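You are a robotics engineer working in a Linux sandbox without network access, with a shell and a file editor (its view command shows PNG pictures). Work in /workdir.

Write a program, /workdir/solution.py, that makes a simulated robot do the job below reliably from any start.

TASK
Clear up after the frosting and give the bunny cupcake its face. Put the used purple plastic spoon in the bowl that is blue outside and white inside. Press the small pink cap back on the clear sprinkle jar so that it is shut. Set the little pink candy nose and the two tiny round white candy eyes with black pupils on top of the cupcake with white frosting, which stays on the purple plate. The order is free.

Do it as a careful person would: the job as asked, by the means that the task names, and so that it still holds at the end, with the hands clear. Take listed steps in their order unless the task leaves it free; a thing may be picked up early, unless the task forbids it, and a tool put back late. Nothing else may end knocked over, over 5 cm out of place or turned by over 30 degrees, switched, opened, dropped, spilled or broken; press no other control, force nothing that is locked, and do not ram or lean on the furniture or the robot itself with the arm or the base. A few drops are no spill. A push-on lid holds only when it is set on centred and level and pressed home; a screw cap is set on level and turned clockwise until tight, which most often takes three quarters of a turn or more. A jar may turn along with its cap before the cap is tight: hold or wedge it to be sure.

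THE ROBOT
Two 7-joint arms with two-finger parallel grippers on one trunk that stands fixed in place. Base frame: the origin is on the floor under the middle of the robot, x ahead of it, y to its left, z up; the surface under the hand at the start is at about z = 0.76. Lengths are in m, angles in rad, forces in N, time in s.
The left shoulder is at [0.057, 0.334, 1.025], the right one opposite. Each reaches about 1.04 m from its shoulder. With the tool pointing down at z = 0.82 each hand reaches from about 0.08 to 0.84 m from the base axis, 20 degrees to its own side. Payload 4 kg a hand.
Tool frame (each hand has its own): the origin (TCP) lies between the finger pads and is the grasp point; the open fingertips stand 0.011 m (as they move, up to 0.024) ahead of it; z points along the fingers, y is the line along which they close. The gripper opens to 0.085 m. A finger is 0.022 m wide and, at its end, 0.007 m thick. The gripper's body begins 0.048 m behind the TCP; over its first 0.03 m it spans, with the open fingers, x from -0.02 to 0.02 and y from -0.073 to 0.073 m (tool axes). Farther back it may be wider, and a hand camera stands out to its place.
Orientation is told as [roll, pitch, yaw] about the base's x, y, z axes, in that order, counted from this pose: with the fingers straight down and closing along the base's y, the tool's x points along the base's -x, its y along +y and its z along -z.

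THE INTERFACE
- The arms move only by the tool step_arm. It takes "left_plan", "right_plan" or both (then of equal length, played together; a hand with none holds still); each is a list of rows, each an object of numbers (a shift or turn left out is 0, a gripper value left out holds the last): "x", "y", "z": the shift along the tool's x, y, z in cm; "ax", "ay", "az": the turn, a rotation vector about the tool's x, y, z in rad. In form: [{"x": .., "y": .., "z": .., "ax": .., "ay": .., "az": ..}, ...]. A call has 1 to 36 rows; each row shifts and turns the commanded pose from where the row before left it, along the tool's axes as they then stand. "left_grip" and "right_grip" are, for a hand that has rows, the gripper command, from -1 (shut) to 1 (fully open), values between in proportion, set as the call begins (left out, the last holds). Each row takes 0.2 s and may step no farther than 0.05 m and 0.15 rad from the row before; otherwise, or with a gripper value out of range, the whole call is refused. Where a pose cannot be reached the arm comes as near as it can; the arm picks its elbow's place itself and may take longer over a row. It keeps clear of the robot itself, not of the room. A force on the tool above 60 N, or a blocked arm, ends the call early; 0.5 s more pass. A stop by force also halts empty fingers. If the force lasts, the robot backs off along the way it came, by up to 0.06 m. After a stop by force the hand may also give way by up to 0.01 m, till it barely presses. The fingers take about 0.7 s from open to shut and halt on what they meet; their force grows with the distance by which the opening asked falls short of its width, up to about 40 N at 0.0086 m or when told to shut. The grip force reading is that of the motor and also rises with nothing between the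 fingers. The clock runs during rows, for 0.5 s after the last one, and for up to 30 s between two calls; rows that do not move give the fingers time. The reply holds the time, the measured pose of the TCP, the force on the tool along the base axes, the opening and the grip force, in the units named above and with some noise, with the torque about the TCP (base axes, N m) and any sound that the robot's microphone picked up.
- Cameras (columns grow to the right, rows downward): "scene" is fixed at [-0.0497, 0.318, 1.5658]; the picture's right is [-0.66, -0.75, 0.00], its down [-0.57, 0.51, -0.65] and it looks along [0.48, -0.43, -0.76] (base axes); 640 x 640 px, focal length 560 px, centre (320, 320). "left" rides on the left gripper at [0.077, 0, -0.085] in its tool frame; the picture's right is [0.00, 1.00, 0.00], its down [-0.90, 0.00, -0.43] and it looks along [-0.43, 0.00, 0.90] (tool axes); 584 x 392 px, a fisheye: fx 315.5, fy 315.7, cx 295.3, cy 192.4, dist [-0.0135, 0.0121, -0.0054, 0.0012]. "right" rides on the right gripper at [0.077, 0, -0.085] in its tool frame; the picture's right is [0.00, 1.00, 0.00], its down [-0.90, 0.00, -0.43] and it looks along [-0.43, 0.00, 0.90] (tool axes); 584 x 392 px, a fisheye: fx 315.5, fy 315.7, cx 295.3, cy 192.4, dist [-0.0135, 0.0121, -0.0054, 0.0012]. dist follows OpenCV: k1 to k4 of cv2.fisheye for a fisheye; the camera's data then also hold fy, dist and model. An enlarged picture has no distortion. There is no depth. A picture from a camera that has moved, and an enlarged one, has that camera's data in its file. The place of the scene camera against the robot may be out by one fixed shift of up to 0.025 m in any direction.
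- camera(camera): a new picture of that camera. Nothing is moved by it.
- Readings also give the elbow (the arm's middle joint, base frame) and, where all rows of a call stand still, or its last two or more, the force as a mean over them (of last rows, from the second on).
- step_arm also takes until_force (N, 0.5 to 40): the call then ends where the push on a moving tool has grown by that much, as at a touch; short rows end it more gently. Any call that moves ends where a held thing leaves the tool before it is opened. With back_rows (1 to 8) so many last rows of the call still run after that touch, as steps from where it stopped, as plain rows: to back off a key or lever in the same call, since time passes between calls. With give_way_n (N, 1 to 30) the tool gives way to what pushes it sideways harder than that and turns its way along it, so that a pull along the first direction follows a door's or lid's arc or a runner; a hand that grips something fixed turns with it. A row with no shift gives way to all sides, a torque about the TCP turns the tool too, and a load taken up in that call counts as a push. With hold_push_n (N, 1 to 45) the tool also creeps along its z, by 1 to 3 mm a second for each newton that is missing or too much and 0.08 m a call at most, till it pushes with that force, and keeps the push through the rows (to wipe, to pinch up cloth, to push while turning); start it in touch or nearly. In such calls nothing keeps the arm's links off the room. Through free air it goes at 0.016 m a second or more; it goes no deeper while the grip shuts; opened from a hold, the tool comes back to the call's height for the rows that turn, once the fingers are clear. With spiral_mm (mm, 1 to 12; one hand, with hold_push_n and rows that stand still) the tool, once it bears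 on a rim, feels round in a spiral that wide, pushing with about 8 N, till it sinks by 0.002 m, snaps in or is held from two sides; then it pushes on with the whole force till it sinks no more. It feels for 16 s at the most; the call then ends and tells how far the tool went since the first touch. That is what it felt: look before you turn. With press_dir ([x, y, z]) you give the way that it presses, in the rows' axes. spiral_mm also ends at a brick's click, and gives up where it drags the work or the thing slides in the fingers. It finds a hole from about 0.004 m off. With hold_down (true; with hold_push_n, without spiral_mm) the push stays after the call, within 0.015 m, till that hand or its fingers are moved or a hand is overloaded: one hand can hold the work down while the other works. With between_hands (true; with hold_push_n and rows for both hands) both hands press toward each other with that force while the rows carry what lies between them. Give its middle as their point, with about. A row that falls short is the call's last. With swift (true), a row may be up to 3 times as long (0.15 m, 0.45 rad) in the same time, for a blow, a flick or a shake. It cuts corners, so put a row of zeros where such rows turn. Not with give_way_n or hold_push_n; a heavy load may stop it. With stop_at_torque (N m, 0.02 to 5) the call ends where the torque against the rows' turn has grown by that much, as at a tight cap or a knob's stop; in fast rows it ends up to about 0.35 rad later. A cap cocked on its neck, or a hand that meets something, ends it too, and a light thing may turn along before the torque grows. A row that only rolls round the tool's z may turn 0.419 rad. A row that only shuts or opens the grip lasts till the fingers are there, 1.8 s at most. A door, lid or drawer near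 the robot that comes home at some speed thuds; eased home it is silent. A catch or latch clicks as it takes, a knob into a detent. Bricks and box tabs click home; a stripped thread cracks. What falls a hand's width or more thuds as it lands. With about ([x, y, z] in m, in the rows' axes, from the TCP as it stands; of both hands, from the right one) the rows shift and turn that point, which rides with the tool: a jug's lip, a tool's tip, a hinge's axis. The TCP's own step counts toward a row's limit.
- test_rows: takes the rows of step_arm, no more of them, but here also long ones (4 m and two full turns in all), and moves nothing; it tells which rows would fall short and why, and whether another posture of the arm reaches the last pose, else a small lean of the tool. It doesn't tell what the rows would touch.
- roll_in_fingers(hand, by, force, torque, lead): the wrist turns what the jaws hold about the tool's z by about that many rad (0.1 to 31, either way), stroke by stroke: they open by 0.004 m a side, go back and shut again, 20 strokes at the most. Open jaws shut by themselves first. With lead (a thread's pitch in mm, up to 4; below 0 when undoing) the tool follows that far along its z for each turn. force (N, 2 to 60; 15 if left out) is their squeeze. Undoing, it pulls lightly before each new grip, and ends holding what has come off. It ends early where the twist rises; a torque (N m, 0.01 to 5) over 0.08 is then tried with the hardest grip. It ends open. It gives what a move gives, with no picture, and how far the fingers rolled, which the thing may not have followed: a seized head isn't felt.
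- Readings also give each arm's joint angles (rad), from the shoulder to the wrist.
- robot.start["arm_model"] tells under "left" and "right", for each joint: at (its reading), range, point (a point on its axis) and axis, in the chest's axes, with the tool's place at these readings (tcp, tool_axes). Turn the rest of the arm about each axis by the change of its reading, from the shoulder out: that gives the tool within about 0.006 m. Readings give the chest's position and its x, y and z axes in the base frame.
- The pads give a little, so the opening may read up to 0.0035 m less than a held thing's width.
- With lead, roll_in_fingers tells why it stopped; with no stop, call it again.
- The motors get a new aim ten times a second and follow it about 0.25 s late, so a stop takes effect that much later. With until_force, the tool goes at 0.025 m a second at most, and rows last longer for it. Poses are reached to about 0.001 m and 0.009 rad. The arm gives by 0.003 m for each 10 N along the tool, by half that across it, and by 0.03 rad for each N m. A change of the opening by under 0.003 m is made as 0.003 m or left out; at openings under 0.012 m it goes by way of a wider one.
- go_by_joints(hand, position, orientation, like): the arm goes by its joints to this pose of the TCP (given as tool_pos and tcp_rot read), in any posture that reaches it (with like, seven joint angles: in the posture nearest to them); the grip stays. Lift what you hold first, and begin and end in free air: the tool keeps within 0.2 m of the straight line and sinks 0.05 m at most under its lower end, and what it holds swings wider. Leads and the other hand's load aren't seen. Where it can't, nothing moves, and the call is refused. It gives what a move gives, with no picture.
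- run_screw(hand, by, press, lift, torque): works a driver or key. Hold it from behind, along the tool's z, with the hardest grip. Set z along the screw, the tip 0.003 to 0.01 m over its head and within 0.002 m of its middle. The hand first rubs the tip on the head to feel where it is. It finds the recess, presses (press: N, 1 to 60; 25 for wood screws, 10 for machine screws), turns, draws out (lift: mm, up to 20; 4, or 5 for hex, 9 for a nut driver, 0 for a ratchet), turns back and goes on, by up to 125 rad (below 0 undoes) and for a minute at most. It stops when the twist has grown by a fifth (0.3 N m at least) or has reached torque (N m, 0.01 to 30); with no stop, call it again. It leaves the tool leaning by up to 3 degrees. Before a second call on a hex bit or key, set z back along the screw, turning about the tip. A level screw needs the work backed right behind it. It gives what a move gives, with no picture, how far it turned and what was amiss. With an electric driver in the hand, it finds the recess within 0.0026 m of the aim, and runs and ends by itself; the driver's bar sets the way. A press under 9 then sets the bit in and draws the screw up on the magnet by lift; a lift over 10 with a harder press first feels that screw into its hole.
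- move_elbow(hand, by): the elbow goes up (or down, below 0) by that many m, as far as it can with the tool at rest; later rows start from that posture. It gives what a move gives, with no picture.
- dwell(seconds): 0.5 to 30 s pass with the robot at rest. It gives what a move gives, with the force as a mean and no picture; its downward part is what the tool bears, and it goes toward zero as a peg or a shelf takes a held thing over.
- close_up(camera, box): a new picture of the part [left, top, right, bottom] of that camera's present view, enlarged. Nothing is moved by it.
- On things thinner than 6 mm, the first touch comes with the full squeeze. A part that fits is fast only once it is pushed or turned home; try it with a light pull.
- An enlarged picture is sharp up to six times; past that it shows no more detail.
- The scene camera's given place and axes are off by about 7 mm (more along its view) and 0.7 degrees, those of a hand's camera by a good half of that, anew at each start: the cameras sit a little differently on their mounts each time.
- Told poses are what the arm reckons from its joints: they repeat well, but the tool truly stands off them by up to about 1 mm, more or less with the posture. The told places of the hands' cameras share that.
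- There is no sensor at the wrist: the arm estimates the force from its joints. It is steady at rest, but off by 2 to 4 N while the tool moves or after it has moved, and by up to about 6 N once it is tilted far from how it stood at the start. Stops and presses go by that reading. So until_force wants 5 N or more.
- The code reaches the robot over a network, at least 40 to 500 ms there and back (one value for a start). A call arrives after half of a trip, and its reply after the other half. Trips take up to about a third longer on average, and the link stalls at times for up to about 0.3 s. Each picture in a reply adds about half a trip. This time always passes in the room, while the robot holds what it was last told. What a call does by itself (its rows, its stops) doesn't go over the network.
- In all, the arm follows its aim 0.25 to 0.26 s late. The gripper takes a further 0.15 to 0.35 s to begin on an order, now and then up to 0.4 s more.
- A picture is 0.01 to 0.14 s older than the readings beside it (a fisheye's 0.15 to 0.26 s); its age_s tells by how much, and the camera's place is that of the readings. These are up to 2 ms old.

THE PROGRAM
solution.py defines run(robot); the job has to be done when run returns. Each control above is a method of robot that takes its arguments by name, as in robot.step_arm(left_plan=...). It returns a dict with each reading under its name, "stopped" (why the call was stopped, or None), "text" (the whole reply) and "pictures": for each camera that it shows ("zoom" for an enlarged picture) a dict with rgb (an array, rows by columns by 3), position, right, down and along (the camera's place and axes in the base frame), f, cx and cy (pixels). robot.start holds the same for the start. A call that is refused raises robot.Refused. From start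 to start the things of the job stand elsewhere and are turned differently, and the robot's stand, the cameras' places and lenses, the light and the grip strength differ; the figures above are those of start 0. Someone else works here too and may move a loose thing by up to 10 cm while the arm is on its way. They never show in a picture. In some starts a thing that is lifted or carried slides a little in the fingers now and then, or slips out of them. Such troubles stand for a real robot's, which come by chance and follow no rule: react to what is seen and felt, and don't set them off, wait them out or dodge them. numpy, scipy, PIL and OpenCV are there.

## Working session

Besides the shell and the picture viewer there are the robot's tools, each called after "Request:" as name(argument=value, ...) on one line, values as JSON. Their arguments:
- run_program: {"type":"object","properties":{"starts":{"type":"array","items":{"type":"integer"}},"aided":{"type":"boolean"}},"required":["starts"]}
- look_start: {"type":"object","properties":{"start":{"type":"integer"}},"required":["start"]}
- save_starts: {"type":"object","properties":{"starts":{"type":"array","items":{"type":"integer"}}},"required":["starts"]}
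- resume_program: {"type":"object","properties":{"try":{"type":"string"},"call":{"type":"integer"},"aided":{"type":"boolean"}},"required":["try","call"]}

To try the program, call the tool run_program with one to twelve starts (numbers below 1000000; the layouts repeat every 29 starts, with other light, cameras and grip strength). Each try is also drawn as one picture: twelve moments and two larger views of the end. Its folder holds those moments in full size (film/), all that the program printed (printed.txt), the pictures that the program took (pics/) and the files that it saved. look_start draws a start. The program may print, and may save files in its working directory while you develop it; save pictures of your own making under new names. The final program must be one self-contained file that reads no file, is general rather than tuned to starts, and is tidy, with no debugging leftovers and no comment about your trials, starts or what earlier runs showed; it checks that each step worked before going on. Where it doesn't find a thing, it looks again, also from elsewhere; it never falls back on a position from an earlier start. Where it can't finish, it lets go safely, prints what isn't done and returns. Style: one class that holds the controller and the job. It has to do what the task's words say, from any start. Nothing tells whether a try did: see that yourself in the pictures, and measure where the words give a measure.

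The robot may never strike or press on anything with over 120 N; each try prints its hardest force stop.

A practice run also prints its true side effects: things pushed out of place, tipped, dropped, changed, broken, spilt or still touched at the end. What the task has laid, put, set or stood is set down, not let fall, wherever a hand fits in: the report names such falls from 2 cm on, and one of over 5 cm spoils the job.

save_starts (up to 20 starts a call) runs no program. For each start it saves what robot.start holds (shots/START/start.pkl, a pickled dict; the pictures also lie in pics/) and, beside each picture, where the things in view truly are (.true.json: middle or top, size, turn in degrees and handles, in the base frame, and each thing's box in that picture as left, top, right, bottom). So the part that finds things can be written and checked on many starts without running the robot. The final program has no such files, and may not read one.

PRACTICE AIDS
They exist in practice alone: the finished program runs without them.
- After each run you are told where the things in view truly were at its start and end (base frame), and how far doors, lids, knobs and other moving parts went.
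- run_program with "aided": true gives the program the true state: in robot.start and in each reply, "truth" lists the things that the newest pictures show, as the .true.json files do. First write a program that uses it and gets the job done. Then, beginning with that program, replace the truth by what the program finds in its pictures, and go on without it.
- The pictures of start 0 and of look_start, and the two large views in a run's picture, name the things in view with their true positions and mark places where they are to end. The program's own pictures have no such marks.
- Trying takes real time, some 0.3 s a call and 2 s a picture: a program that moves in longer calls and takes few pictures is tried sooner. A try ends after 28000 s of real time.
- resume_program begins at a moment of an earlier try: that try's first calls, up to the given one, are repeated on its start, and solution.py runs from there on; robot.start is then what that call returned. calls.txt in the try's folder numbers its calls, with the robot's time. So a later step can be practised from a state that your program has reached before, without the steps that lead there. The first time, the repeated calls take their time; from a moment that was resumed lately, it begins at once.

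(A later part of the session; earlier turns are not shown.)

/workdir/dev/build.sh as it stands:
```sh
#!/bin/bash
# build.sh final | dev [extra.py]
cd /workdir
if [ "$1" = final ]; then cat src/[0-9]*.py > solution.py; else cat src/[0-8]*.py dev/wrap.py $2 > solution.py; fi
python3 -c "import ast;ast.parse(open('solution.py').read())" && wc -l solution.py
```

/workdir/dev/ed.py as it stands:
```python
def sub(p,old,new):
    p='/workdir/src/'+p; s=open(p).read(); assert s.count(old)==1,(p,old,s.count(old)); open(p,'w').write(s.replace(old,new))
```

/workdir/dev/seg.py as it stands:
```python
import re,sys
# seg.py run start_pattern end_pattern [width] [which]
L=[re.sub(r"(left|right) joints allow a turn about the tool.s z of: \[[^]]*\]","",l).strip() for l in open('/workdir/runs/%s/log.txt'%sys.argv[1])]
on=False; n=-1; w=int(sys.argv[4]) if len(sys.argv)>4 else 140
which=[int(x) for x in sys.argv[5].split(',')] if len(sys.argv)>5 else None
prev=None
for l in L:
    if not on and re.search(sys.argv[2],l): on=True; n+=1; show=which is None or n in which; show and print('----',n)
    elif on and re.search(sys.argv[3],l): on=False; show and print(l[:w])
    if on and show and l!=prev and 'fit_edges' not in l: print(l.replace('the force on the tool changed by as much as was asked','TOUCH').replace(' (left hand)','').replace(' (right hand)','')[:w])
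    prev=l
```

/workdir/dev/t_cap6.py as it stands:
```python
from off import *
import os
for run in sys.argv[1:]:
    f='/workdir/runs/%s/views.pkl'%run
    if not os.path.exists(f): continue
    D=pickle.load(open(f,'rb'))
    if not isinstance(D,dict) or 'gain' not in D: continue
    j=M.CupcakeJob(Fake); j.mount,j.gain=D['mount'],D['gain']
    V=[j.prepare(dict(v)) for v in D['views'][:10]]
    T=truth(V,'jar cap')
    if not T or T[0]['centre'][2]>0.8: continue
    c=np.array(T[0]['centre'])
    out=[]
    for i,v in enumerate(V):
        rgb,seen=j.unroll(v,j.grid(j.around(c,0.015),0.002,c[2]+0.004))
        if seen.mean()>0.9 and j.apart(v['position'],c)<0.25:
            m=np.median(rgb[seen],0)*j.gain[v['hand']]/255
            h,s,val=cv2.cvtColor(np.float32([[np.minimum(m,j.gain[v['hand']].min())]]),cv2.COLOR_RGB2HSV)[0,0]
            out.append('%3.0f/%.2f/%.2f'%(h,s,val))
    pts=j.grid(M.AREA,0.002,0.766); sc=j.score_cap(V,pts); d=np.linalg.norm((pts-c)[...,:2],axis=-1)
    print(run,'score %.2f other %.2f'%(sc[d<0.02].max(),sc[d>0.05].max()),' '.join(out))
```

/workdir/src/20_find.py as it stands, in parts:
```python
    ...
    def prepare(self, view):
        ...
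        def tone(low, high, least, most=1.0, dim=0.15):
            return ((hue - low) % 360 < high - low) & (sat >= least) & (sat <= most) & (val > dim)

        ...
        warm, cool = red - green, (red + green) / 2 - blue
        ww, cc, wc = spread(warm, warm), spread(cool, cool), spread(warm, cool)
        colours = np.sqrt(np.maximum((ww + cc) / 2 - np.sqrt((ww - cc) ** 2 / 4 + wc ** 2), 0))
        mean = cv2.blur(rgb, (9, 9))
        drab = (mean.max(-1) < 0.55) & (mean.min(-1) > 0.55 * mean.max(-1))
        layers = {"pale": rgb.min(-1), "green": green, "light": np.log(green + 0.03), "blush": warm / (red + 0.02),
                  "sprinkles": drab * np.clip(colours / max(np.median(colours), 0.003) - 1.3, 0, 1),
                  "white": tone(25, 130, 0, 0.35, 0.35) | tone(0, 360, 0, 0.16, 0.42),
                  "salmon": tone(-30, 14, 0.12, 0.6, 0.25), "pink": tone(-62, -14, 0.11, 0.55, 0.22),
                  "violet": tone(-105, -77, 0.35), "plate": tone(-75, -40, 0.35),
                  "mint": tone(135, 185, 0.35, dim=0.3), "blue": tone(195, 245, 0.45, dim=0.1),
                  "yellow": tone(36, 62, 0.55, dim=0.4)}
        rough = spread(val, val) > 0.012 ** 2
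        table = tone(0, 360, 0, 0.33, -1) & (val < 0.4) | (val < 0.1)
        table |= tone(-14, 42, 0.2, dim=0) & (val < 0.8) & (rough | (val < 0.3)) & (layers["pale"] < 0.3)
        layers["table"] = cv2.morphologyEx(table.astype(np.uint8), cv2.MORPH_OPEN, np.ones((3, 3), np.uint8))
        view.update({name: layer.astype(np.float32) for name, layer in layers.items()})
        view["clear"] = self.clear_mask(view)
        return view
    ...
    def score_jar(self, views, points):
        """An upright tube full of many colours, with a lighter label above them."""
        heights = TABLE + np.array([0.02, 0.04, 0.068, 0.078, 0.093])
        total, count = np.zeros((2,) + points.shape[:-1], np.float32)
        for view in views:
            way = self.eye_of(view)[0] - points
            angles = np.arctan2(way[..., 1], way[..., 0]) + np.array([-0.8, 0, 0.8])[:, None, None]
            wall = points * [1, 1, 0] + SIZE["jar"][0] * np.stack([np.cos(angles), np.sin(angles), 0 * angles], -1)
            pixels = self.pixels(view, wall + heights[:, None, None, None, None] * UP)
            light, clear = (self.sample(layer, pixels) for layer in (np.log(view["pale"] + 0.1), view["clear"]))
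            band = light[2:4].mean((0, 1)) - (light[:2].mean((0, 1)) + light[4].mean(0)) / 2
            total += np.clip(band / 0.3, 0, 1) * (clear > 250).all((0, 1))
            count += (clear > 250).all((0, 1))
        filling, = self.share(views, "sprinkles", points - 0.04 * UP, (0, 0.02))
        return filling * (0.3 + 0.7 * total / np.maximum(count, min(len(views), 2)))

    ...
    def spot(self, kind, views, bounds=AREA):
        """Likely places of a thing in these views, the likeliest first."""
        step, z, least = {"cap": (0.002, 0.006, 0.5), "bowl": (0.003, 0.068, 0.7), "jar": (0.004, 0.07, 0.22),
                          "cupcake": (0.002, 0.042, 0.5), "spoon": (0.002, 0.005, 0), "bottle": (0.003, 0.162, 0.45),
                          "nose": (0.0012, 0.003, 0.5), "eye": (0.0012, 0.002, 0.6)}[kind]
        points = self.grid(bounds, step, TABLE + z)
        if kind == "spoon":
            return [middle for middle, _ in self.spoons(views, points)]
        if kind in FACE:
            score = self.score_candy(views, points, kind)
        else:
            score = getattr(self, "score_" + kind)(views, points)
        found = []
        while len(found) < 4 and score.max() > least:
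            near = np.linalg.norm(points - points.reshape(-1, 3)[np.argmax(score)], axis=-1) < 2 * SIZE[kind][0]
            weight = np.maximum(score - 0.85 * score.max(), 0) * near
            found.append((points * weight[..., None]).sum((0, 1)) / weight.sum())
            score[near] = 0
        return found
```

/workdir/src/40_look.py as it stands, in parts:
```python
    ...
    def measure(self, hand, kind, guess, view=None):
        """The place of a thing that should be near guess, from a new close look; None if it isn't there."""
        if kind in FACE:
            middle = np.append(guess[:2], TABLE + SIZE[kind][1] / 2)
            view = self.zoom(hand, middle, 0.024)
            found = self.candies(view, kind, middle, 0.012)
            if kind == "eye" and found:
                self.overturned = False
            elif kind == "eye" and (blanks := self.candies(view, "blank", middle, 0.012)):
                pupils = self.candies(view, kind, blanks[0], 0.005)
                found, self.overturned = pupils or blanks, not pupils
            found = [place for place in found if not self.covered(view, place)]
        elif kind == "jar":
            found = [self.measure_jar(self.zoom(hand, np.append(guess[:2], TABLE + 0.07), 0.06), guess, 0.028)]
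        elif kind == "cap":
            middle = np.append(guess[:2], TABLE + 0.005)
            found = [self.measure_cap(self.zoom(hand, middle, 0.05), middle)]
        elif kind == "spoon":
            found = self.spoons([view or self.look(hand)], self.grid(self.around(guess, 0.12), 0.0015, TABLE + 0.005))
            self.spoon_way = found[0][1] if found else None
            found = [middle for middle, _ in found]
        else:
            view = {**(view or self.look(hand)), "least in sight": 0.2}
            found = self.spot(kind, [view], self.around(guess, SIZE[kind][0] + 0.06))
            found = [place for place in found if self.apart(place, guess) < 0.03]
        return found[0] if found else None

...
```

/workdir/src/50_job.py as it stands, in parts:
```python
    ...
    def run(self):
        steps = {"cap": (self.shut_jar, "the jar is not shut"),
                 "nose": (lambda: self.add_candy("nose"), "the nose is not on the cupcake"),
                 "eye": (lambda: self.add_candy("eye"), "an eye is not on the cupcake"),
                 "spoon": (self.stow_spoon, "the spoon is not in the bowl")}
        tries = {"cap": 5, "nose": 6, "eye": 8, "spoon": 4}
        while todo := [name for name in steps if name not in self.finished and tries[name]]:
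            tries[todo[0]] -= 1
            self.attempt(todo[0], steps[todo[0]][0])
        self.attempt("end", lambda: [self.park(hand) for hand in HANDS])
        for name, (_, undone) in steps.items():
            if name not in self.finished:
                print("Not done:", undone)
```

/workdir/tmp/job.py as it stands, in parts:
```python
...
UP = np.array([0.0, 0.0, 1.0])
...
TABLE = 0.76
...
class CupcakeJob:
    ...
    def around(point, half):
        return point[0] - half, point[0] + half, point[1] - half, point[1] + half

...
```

```bash
cd /workdir/dev; python3 - <<'EOF'
from ed import sub
sub('20_find.py','''                  "salmon": tone(-30, 14, 0.12, 0.6, 0.25), "pink": tone(-62, -14, 0.11, 0.55, 0.22),
''','''                  "salmon": tone(-30, 14, 0.12, 0.6, 0.25),
                  "pink": tone(-62, -14, 0.11, 0.55, 0.22) | tone(-95, -35, 0.085, 0.3, 0.62),  # lilac where it shines
''')
sub('20_find.py','"cap": (0.002, 0.006, 0.5)','"cap": (0.002, 0.006, 0.3)')
sub('20_find.py','"jar": (0.004, 0.07, 0.22)','"jar": (0.004, 0.104, 0.22)')
sub('20_find.py','points - 0.04 * UP, (0, 0.02))','points - 0.074 * UP, (0, 0.02))')
EOF
python3 t_cap6.py $(ls ../runs | grep -E '^0(15|16|17|24|26)') | cut -c1-40 | paste - - -; python3 seg.py 026_start0 '> stow_spoon' '< stow_spoon' 170 2>&1 | head -90
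```

```text
015_start13 score 0.99 other 0.16 332/0.	015_start2 score 0.99 other 0.45 327/0.3	015_start29 score 0.99 other 0.20 317/0.
015_start9 score 0.99 other 0.17 323/0.3	016_start30 score 0.99 other 0.47 321/0.	016_start36 score 1.00 other 0.26 326/0.
016_start39 score 0.99 other 0.19 317/0.	016_start4 score 0.99 other 0.19 329/0.3	016_start40 score 1.00 other 0.17 330/0.
016_start41 score 0.99 other 0.17 326/0.	016_start45 score 1.00 other 0.17 328/0.	016_start46 score 1.00 other 0.14 319/0.
017_start13 score 0.99 other 0.27 330/0.	017_start29 score 0.99 other 0.20 314/0.	017_start39 score 0.99 other 0.19 315/0.
024_start13 score 0.99 other 0.18 331/0.	024_start39 score 0.99 other 0.18 317/0.	024_start4 score 0.99 other 0.18 329/0.3
024_start8 score 1.00 other 0.30 330/0.3	026_start0 score 1.00 other 0.19 329/0.3	026_start1 score 0.99 other 0.36 335/0.3
026_start2 score 0.99 other 0.48 328/0.3	026_start3 score 1.00 other 0.58 323/0.3	026_start5 score 0.99 other 0.19 296/0.2
026_start6 score 0.99 other 0.18 330/0.2		
---- 0
> stow_spoon
> find bowl
> peer right bowl [0.5178 -0.1498 0.8280] 0.0000
#117 l t225.8 n23 [0.3608 0.4797 1.0404] F [-1.0, -0.1, 0.4] w 0.0850 g0.1
#118 r t230.4 n19 [0.4871 -0.1503 0.9504] F [-0.5, -0.7, 1.9] w 0.0853 g0.0
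#119 VIEW 43
> measure right bowl [0.5178 -0.1498 0.8280]
< measure [0.5172 -0.1500 0.8280] ERR[bowl] mm [-0.8  0. ] z 0.794 tilt 0 cpu0.0
> find spoon right
> peer right spoon [0.2924 -0.1817 0.7650] 0.0000
#120 r t234.4 n13 [0.2528 -0.1820 0.9205] F [-0.5, -0.7, 1.0] w 0.0853 g0.0
#121 VIEW 44
> measure right spoon [0.2924 -0.1817 0.7650]
< measure [0.2949 -0.1807 0.7650] ERR[spoon] mm [-0.1  0.3] z 0.766 tilt 0 cpu0.0
> pick right spoon [0.2949 -0.1807 0.7650]
< best_pose [0.2941 -0.1803 0.7837 4.2492 0.0000] cpu0.1
#122 r t239.1 n16 [0.2938 -0.1800 0.8537] F [0.1, -1.4, 1.6] w 0.0601 g0.1
> measure right spoon [0.2949 -0.1807 0.7650]
#123 VIEW 45
< measure [0.2953 -0.1813 0.7650] ERR[spoon] mm [ 0.3 -0.3] z 0.766 tilt 0 cpu0.1
> grasp right spoon [0.2945 -0.1809 0.7837 4.2492 0.0000] 0.0030
#124 r t241.7 n7 [0.2954 -0.1806 0.8018] F [0.0, -2.3, 2.9] w 0.0281 g0.1
#125 r t243.6 n6 [0.2950 -0.1813 0.7910] F [0.0, -0.4, 1.2] w 0.0281 g0.0
#126 r t245.8 n20 [0.2949 -0.1805 0.7863] F [1.6, -0.9, 2.9] w 0.0281 g0.1 stopped in row 7: TOUCH; the commanded pose now l
#127 r t246.7 n1 [0.2947 -0.1805 0.7874] F [1.2, -0.5, 1.7] w 0.0281 g0.0
#128 r t248.6 n4 [0.2947 -0.1805 0.7875] F [1.7, -1.3, 1.4] w 0.0025 g0.1
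#129 r t250.6 n6 [0.2943 -0.1807 0.8017] F [0.2, -0.1, 1.9] w 0.0025 g0.0
> check_load
> lose
!! RuntimeError the spoon is not between the fingers
> recover
> let_go right 0.0105 0.1033
#130 r t252.5 n4 [0.2942 -0.1807 0.8017] F [-0.2, -1.1, 1.1] w 0.0104 g0.0
#131 r t256.1 n14 [0.2947 -0.1813 0.9051] F [-0.5, -0.5, 1.8] w 0.0104 g0.1
> stow_spoon
> find bowl
> peer right bowl [0.5172 -0.1500 0.8280] 1.2000
#132 r t260.1 n16 [0.4874 -0.1477 0.9502] F [1.6, 0.6, 0.9] w 0.0853 g0.1
#133 VIEW 46
> measure right bowl [0.5172 -0.1500 0.8280]
< measure [0.5169 -0.1498 0.8280] ERR[bowl] mm [-1.1  0.2] z 0.794 tilt 0 cpu0.0
> find spoon right
> peer right spoon [0.2949 -0.1815 0.7792] 1.2000
#134 r t264.7 n16 [0.2769 -0.2164 0.9205] F [0.3, -0.7, 2.3] w 0.0853 g0.0
#135 VIEW 47
> measure right spoon [0.2949 -0.1815 0.7792]
< measure [0.3030 -0.2418 0.7650] ERR[spoon] mm [ 0.  12.2] z 0.766 tilt 0 cpu0.0
> pick right spoon [0.3030 -0.2418 0.7650]
< best_pose [0.3021 -0.2418 0.7837 4.7649 0.0000] cpu0.1
#136 r t268.3 n11 [0.3023 -0.2421 0.8535] F [0.2, -0.8, 1.7] w 0.0605 g0.0
> measure right spoon [0.3030 -0.2418 0.7650]
#137 VIEW 48
< measure [0.3039 -0.2538 0.7650] ERR[spoon] mm [0.9 0.2] z 0.766 tilt 0 cpu0.1
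!! RuntimeError the spoon has been moved
> recover
> let_go right 0.0685 0.0515
#138 r t270.7 n4 [0.3024 -0.2420 0.8536] F [0.2, -0.8, 1.6] w 0.0684 g0.0
#139 r t273.3 n9 [0.3022 -0.2421 0.9050] F [0.2, 0.9, 0.9] w 0.0684 g0.1
> stow_spoon
> find bowl
> peer right bowl [0.5169 -0.1498 0.8280] 0.0000
#140 r t276.7 n13 [0.5181 -0.1790 0.9500] F [-1.0, -1.1, 1.6] w 0.0853 g0.0
#141 VIEW 49
> measure right bowl [0.5169 -0.1498 0.8280]
< measure [0.5187 -0.1505 0.8280] ERR[bowl] mm [ 0.7 -0.5] z 0.794 tilt 0 cpu0.0
> find spoon right
> peer right spoon [0.3030 -0.2418 0.7650] 0.0000
#142 r t280.7 n13 [0.3059 -0.2830 0.9202] F [-0.4, 0.9, 0.3] w 0.0853 g0.0
#143 VIEW 50
> measure right spoon [0.3030 -0.2418 0.7650]
< measure [0.3035 -0.2531 0.7650] ERR[spoon] mm [0.5 0.9] z 0.766 tilt 0 cpu0.0
> pick right spoon [0.3035 -0.2531 0.7650]
< best_pose [0.3026 -0.2531 0.7837 4.7561 0.0000] cpu0.1
#144 r t283.8 n8 [0.3024 -0.2525 0.8538] F [-0.4, 0.3, 2.5] w 0.0605 g0.1
> measure right spoon [0.3035 -0.2531 0.7650]
#145 VIEW 51
< measure [0.3039 -0.2538 0.7650] ERR[spoon] mm [0.9 0.2] z 0.766 tilt 0 cpu0.1
> grasp right spoon [0.3030 -0.2538 0.7837 4.7561 0.0000] 0.0030
#146 r t286.4 n7 [0.3028 -0.2537 0.8014] F [1.9, 0.2, 0.8] w 0.0284 g0.1
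#147 r t288.4 n6 [0.3035 -0.2536 0.7909] F [0.9, -0.4, 2.6] w 0.0284 g0.0
#148 r t291.3 n20 [0.3037 -0.2536 0.7835] F [1.5, -0.5, 2.5] w 0.0284 g0.0 stopped in row 11: TOUCH; the commanded pose now
#149 r t292.2 n1 [0.3039 -0.2536 0.7846] F [0.5, -1.1, 1.6] w 0.0284 g0.0
#150 r t294.3 n4 [0.3039 -0.2535 0.7846] F [0.5, -1.1, 1.6] w 0.0144 g39.1
#151 r t296.3 n6 [0.3035 -0.2537 0.7989] F [-0.5, -0.6, 0.6] w 0.0144 g39.3
> check_load
> bring_over right bowl 0.0750
< best_pose [0.5237 -0.1668 0.8229 5.0089 -0.5200] cpu0.1
#152 r t300.6 n17 [0.5236 -0.1679 0.9070] F [-1.0, 1.9, 1.6] w 0.0144 g39.2
#153 r t302.4 n5 [0.5235 -0.1663 0.8977] F [-1.6, 0.8, 1.9] w 0.0144 g39.1
```

```bash
cd /workdir/dev; python3 - <<'EOF'
from ed import sub
sub('40_look.py','self.around(guess, 0.12), 0.0015, TABLE + 0.005','self.around(guess, 0.18), 0.0015, TABLE + 0.005')
sub('50_job.py','tries = {"cap": 5, "nose": 6, "eye": 8, "spoon": 4}','tries = {"cap": 6, "nose": 6, "eye": 8, "spoon": 5}')
EOF
python3 seg.py 026_start3 '> find nose' '> recover' 150 2>&1 | head -60
```

```text
---- 0
> find nose
> peer right nose [0.7246 -0.0612 0.7630] 0.0000
#60 r t115.3 n18 [0.6880 -0.0764 0.9195] F [0.8, -0.5, 0.7] w 0.0196 g0.0
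#61 VIEW 23
> measure right nose [0.7246 -0.0612 0.7630]
#62 VIEW 24
< candies ([0.7238 -0.0617 0.7625]) ERR[nose] mm [-0.2 -0.7] z 0.762 tilt 0 cpu0.0
< measure [0.7238 -0.0617 0.7625] ERR[nose] mm [-0.2 -0.7] z 0.762 tilt 0 cpu0.2
> pick right nose [0.7238 -0.0617 0.7625]
< best_pose [0.7238 -0.0607 0.7842 3.1273 0.0000] cpu0.3
#63 r t119.1 n11 [0.7236 -0.0599 0.8243] F [1.0, -1.4, 1.5] w 0.0227 g0.0
#64 r t120.7 n5 [0.7237 -0.0611 0.8174] F [1.3, -1.2, 1.7] w 0.0227 g0.1
> measure right nose [0.7238 -0.0617 0.7625]
#65 VIEW 25
< candies ([0.7230 -0.0620 0.7625]) ERR[nose] mm [-1. -1.] z 0.762 tilt 0 cpu0.0
< measure [0.7230 -0.0620 0.7625] ERR[nose] mm [-1. -1.] z 0.762 tilt 0 cpu0.2
> grasp right nose [0.7230 -0.0610 0.7842 3.1273 0.0000] 0.0060
#66 r t122.6 n5 [0.7232 -0.0609 0.7952] F [0.1, -1.1, 2.1] w 0.0227 g0.1
#67 r t124.0 n4 [0.7227 -0.0610 0.7909] F [1.3, -0.7, 1.6] w 0.0227 g0.1
#68 r t127.0 n20 [0.7230 -0.0612 0.7832] F [-0.1, -1.3, 2.9] w 0.0227 g0.1 stopped in row 12: TOUCH; the commanded pose now
#69 r t128.8 n4 [0.7231 -0.0611 0.7834] F [0.0, -0.7, 2.5] w 0.0056 g0.0
#70 r t130.7 n4 [0.7230 -0.0611 0.7835] F [-0.1, -0.7, 2.0] w 0.0010 g0.0
#71 r t133.3 n10 [0.7233 -0.0606 0.8164] F [-0.5, -1.0, -0.5] w 0.0010 g0.1
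> measure right nose [0.7230 -0.0620 0.7625]
#72 VIEW 26
< candies () cpu0.0
< measure None  cpu0.2
> check_load
> lose
!! RuntimeError the nose is not between the fingers
> recover
---- 1
> find nose
> peer right nose [0.7234 -0.0615 0.7954] 1.2000
#78 r t148.5 n17 [0.6953 -0.0892 0.9209] F [-0.7, -2.0, 0.4] w 0.0199 g0.0
#79 VIEW 29
> measure right nose [0.7234 -0.0615 0.7954]
#80 VIEW 30
< candies () cpu0.0
< measure None  cpu0.2
> peer right nose [0.6481 -0.0669 0.7630] 1.2000
#81 r t151.4 n8 [0.6208 -0.0960 0.9198] F [0.5, 0.4, -0.2] w 0.0199 g0.1
#82 VIEW 31
> measure right nose [0.6481 -0.0669 0.7630]
#83 VIEW 32
< candies ([0.6494 -0.0672 0.7625]) ERR[nose] mm [ 0.4 -0.2] z 0.762 tilt 0 cpu0.0
< measure [0.6494 -0.0672 0.7625] ERR[nose] mm [ 0.4 -0.2] z 0.762 tilt 0 cpu0.2
> pick right nose [0.6494 -0.0672 0.7625]
< best_pose [0.6486 -0.0665 0.7842 3.9595 0.0000] cpu0.2
#84 r t154.8 n9 [0.6482 -0.0663 0.8176] F [-0.5, -0.8, 0.1] w 0.0227 g0.0
> measure right nose [0.6494 -0.0672 0.7625]
#85 VIEW 33
< candies ([0.6490 -0.0673 0.7625]) ERR[nose] mm [ 0.  -0.3] z 0.762 tilt 0 cpu0.0
< measure [0.6490 -0.0673 0.7625] ERR[nose] mm [ 0.  -0.3] z 0.762 tilt 0 cpu0.2
> grasp right nose [0.6483 -0.0666 0.7842 3.9595 0.0000] 0.0060
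#86 r t156.7 n5 [0.6486 -0.0664 0.7951] F [1.5, -0.7, 1.7] w 0.0227 g0.0
#87 r t158.0 n4 [0.6481 -0.0672 0.7910] F [0.7, 0.4, 1.3] w 0.0227 g0.0
#88 r t161.3 n20 [0.6485 -0.0668 0.7832] F [1.9, 0.3, 0.2] w 0.0227 g0.3 stopped in row 14: TOUCH; the commanded pose now
#89 r t163.3 n4 [0.6485 -0.0667 0.7835] F [2.0, -0.8, 0.1] w 0.0115 g17.9
```

```bash
cd /workdir/dev; ./build.sh dev
```

```text
1326 solution.py
```

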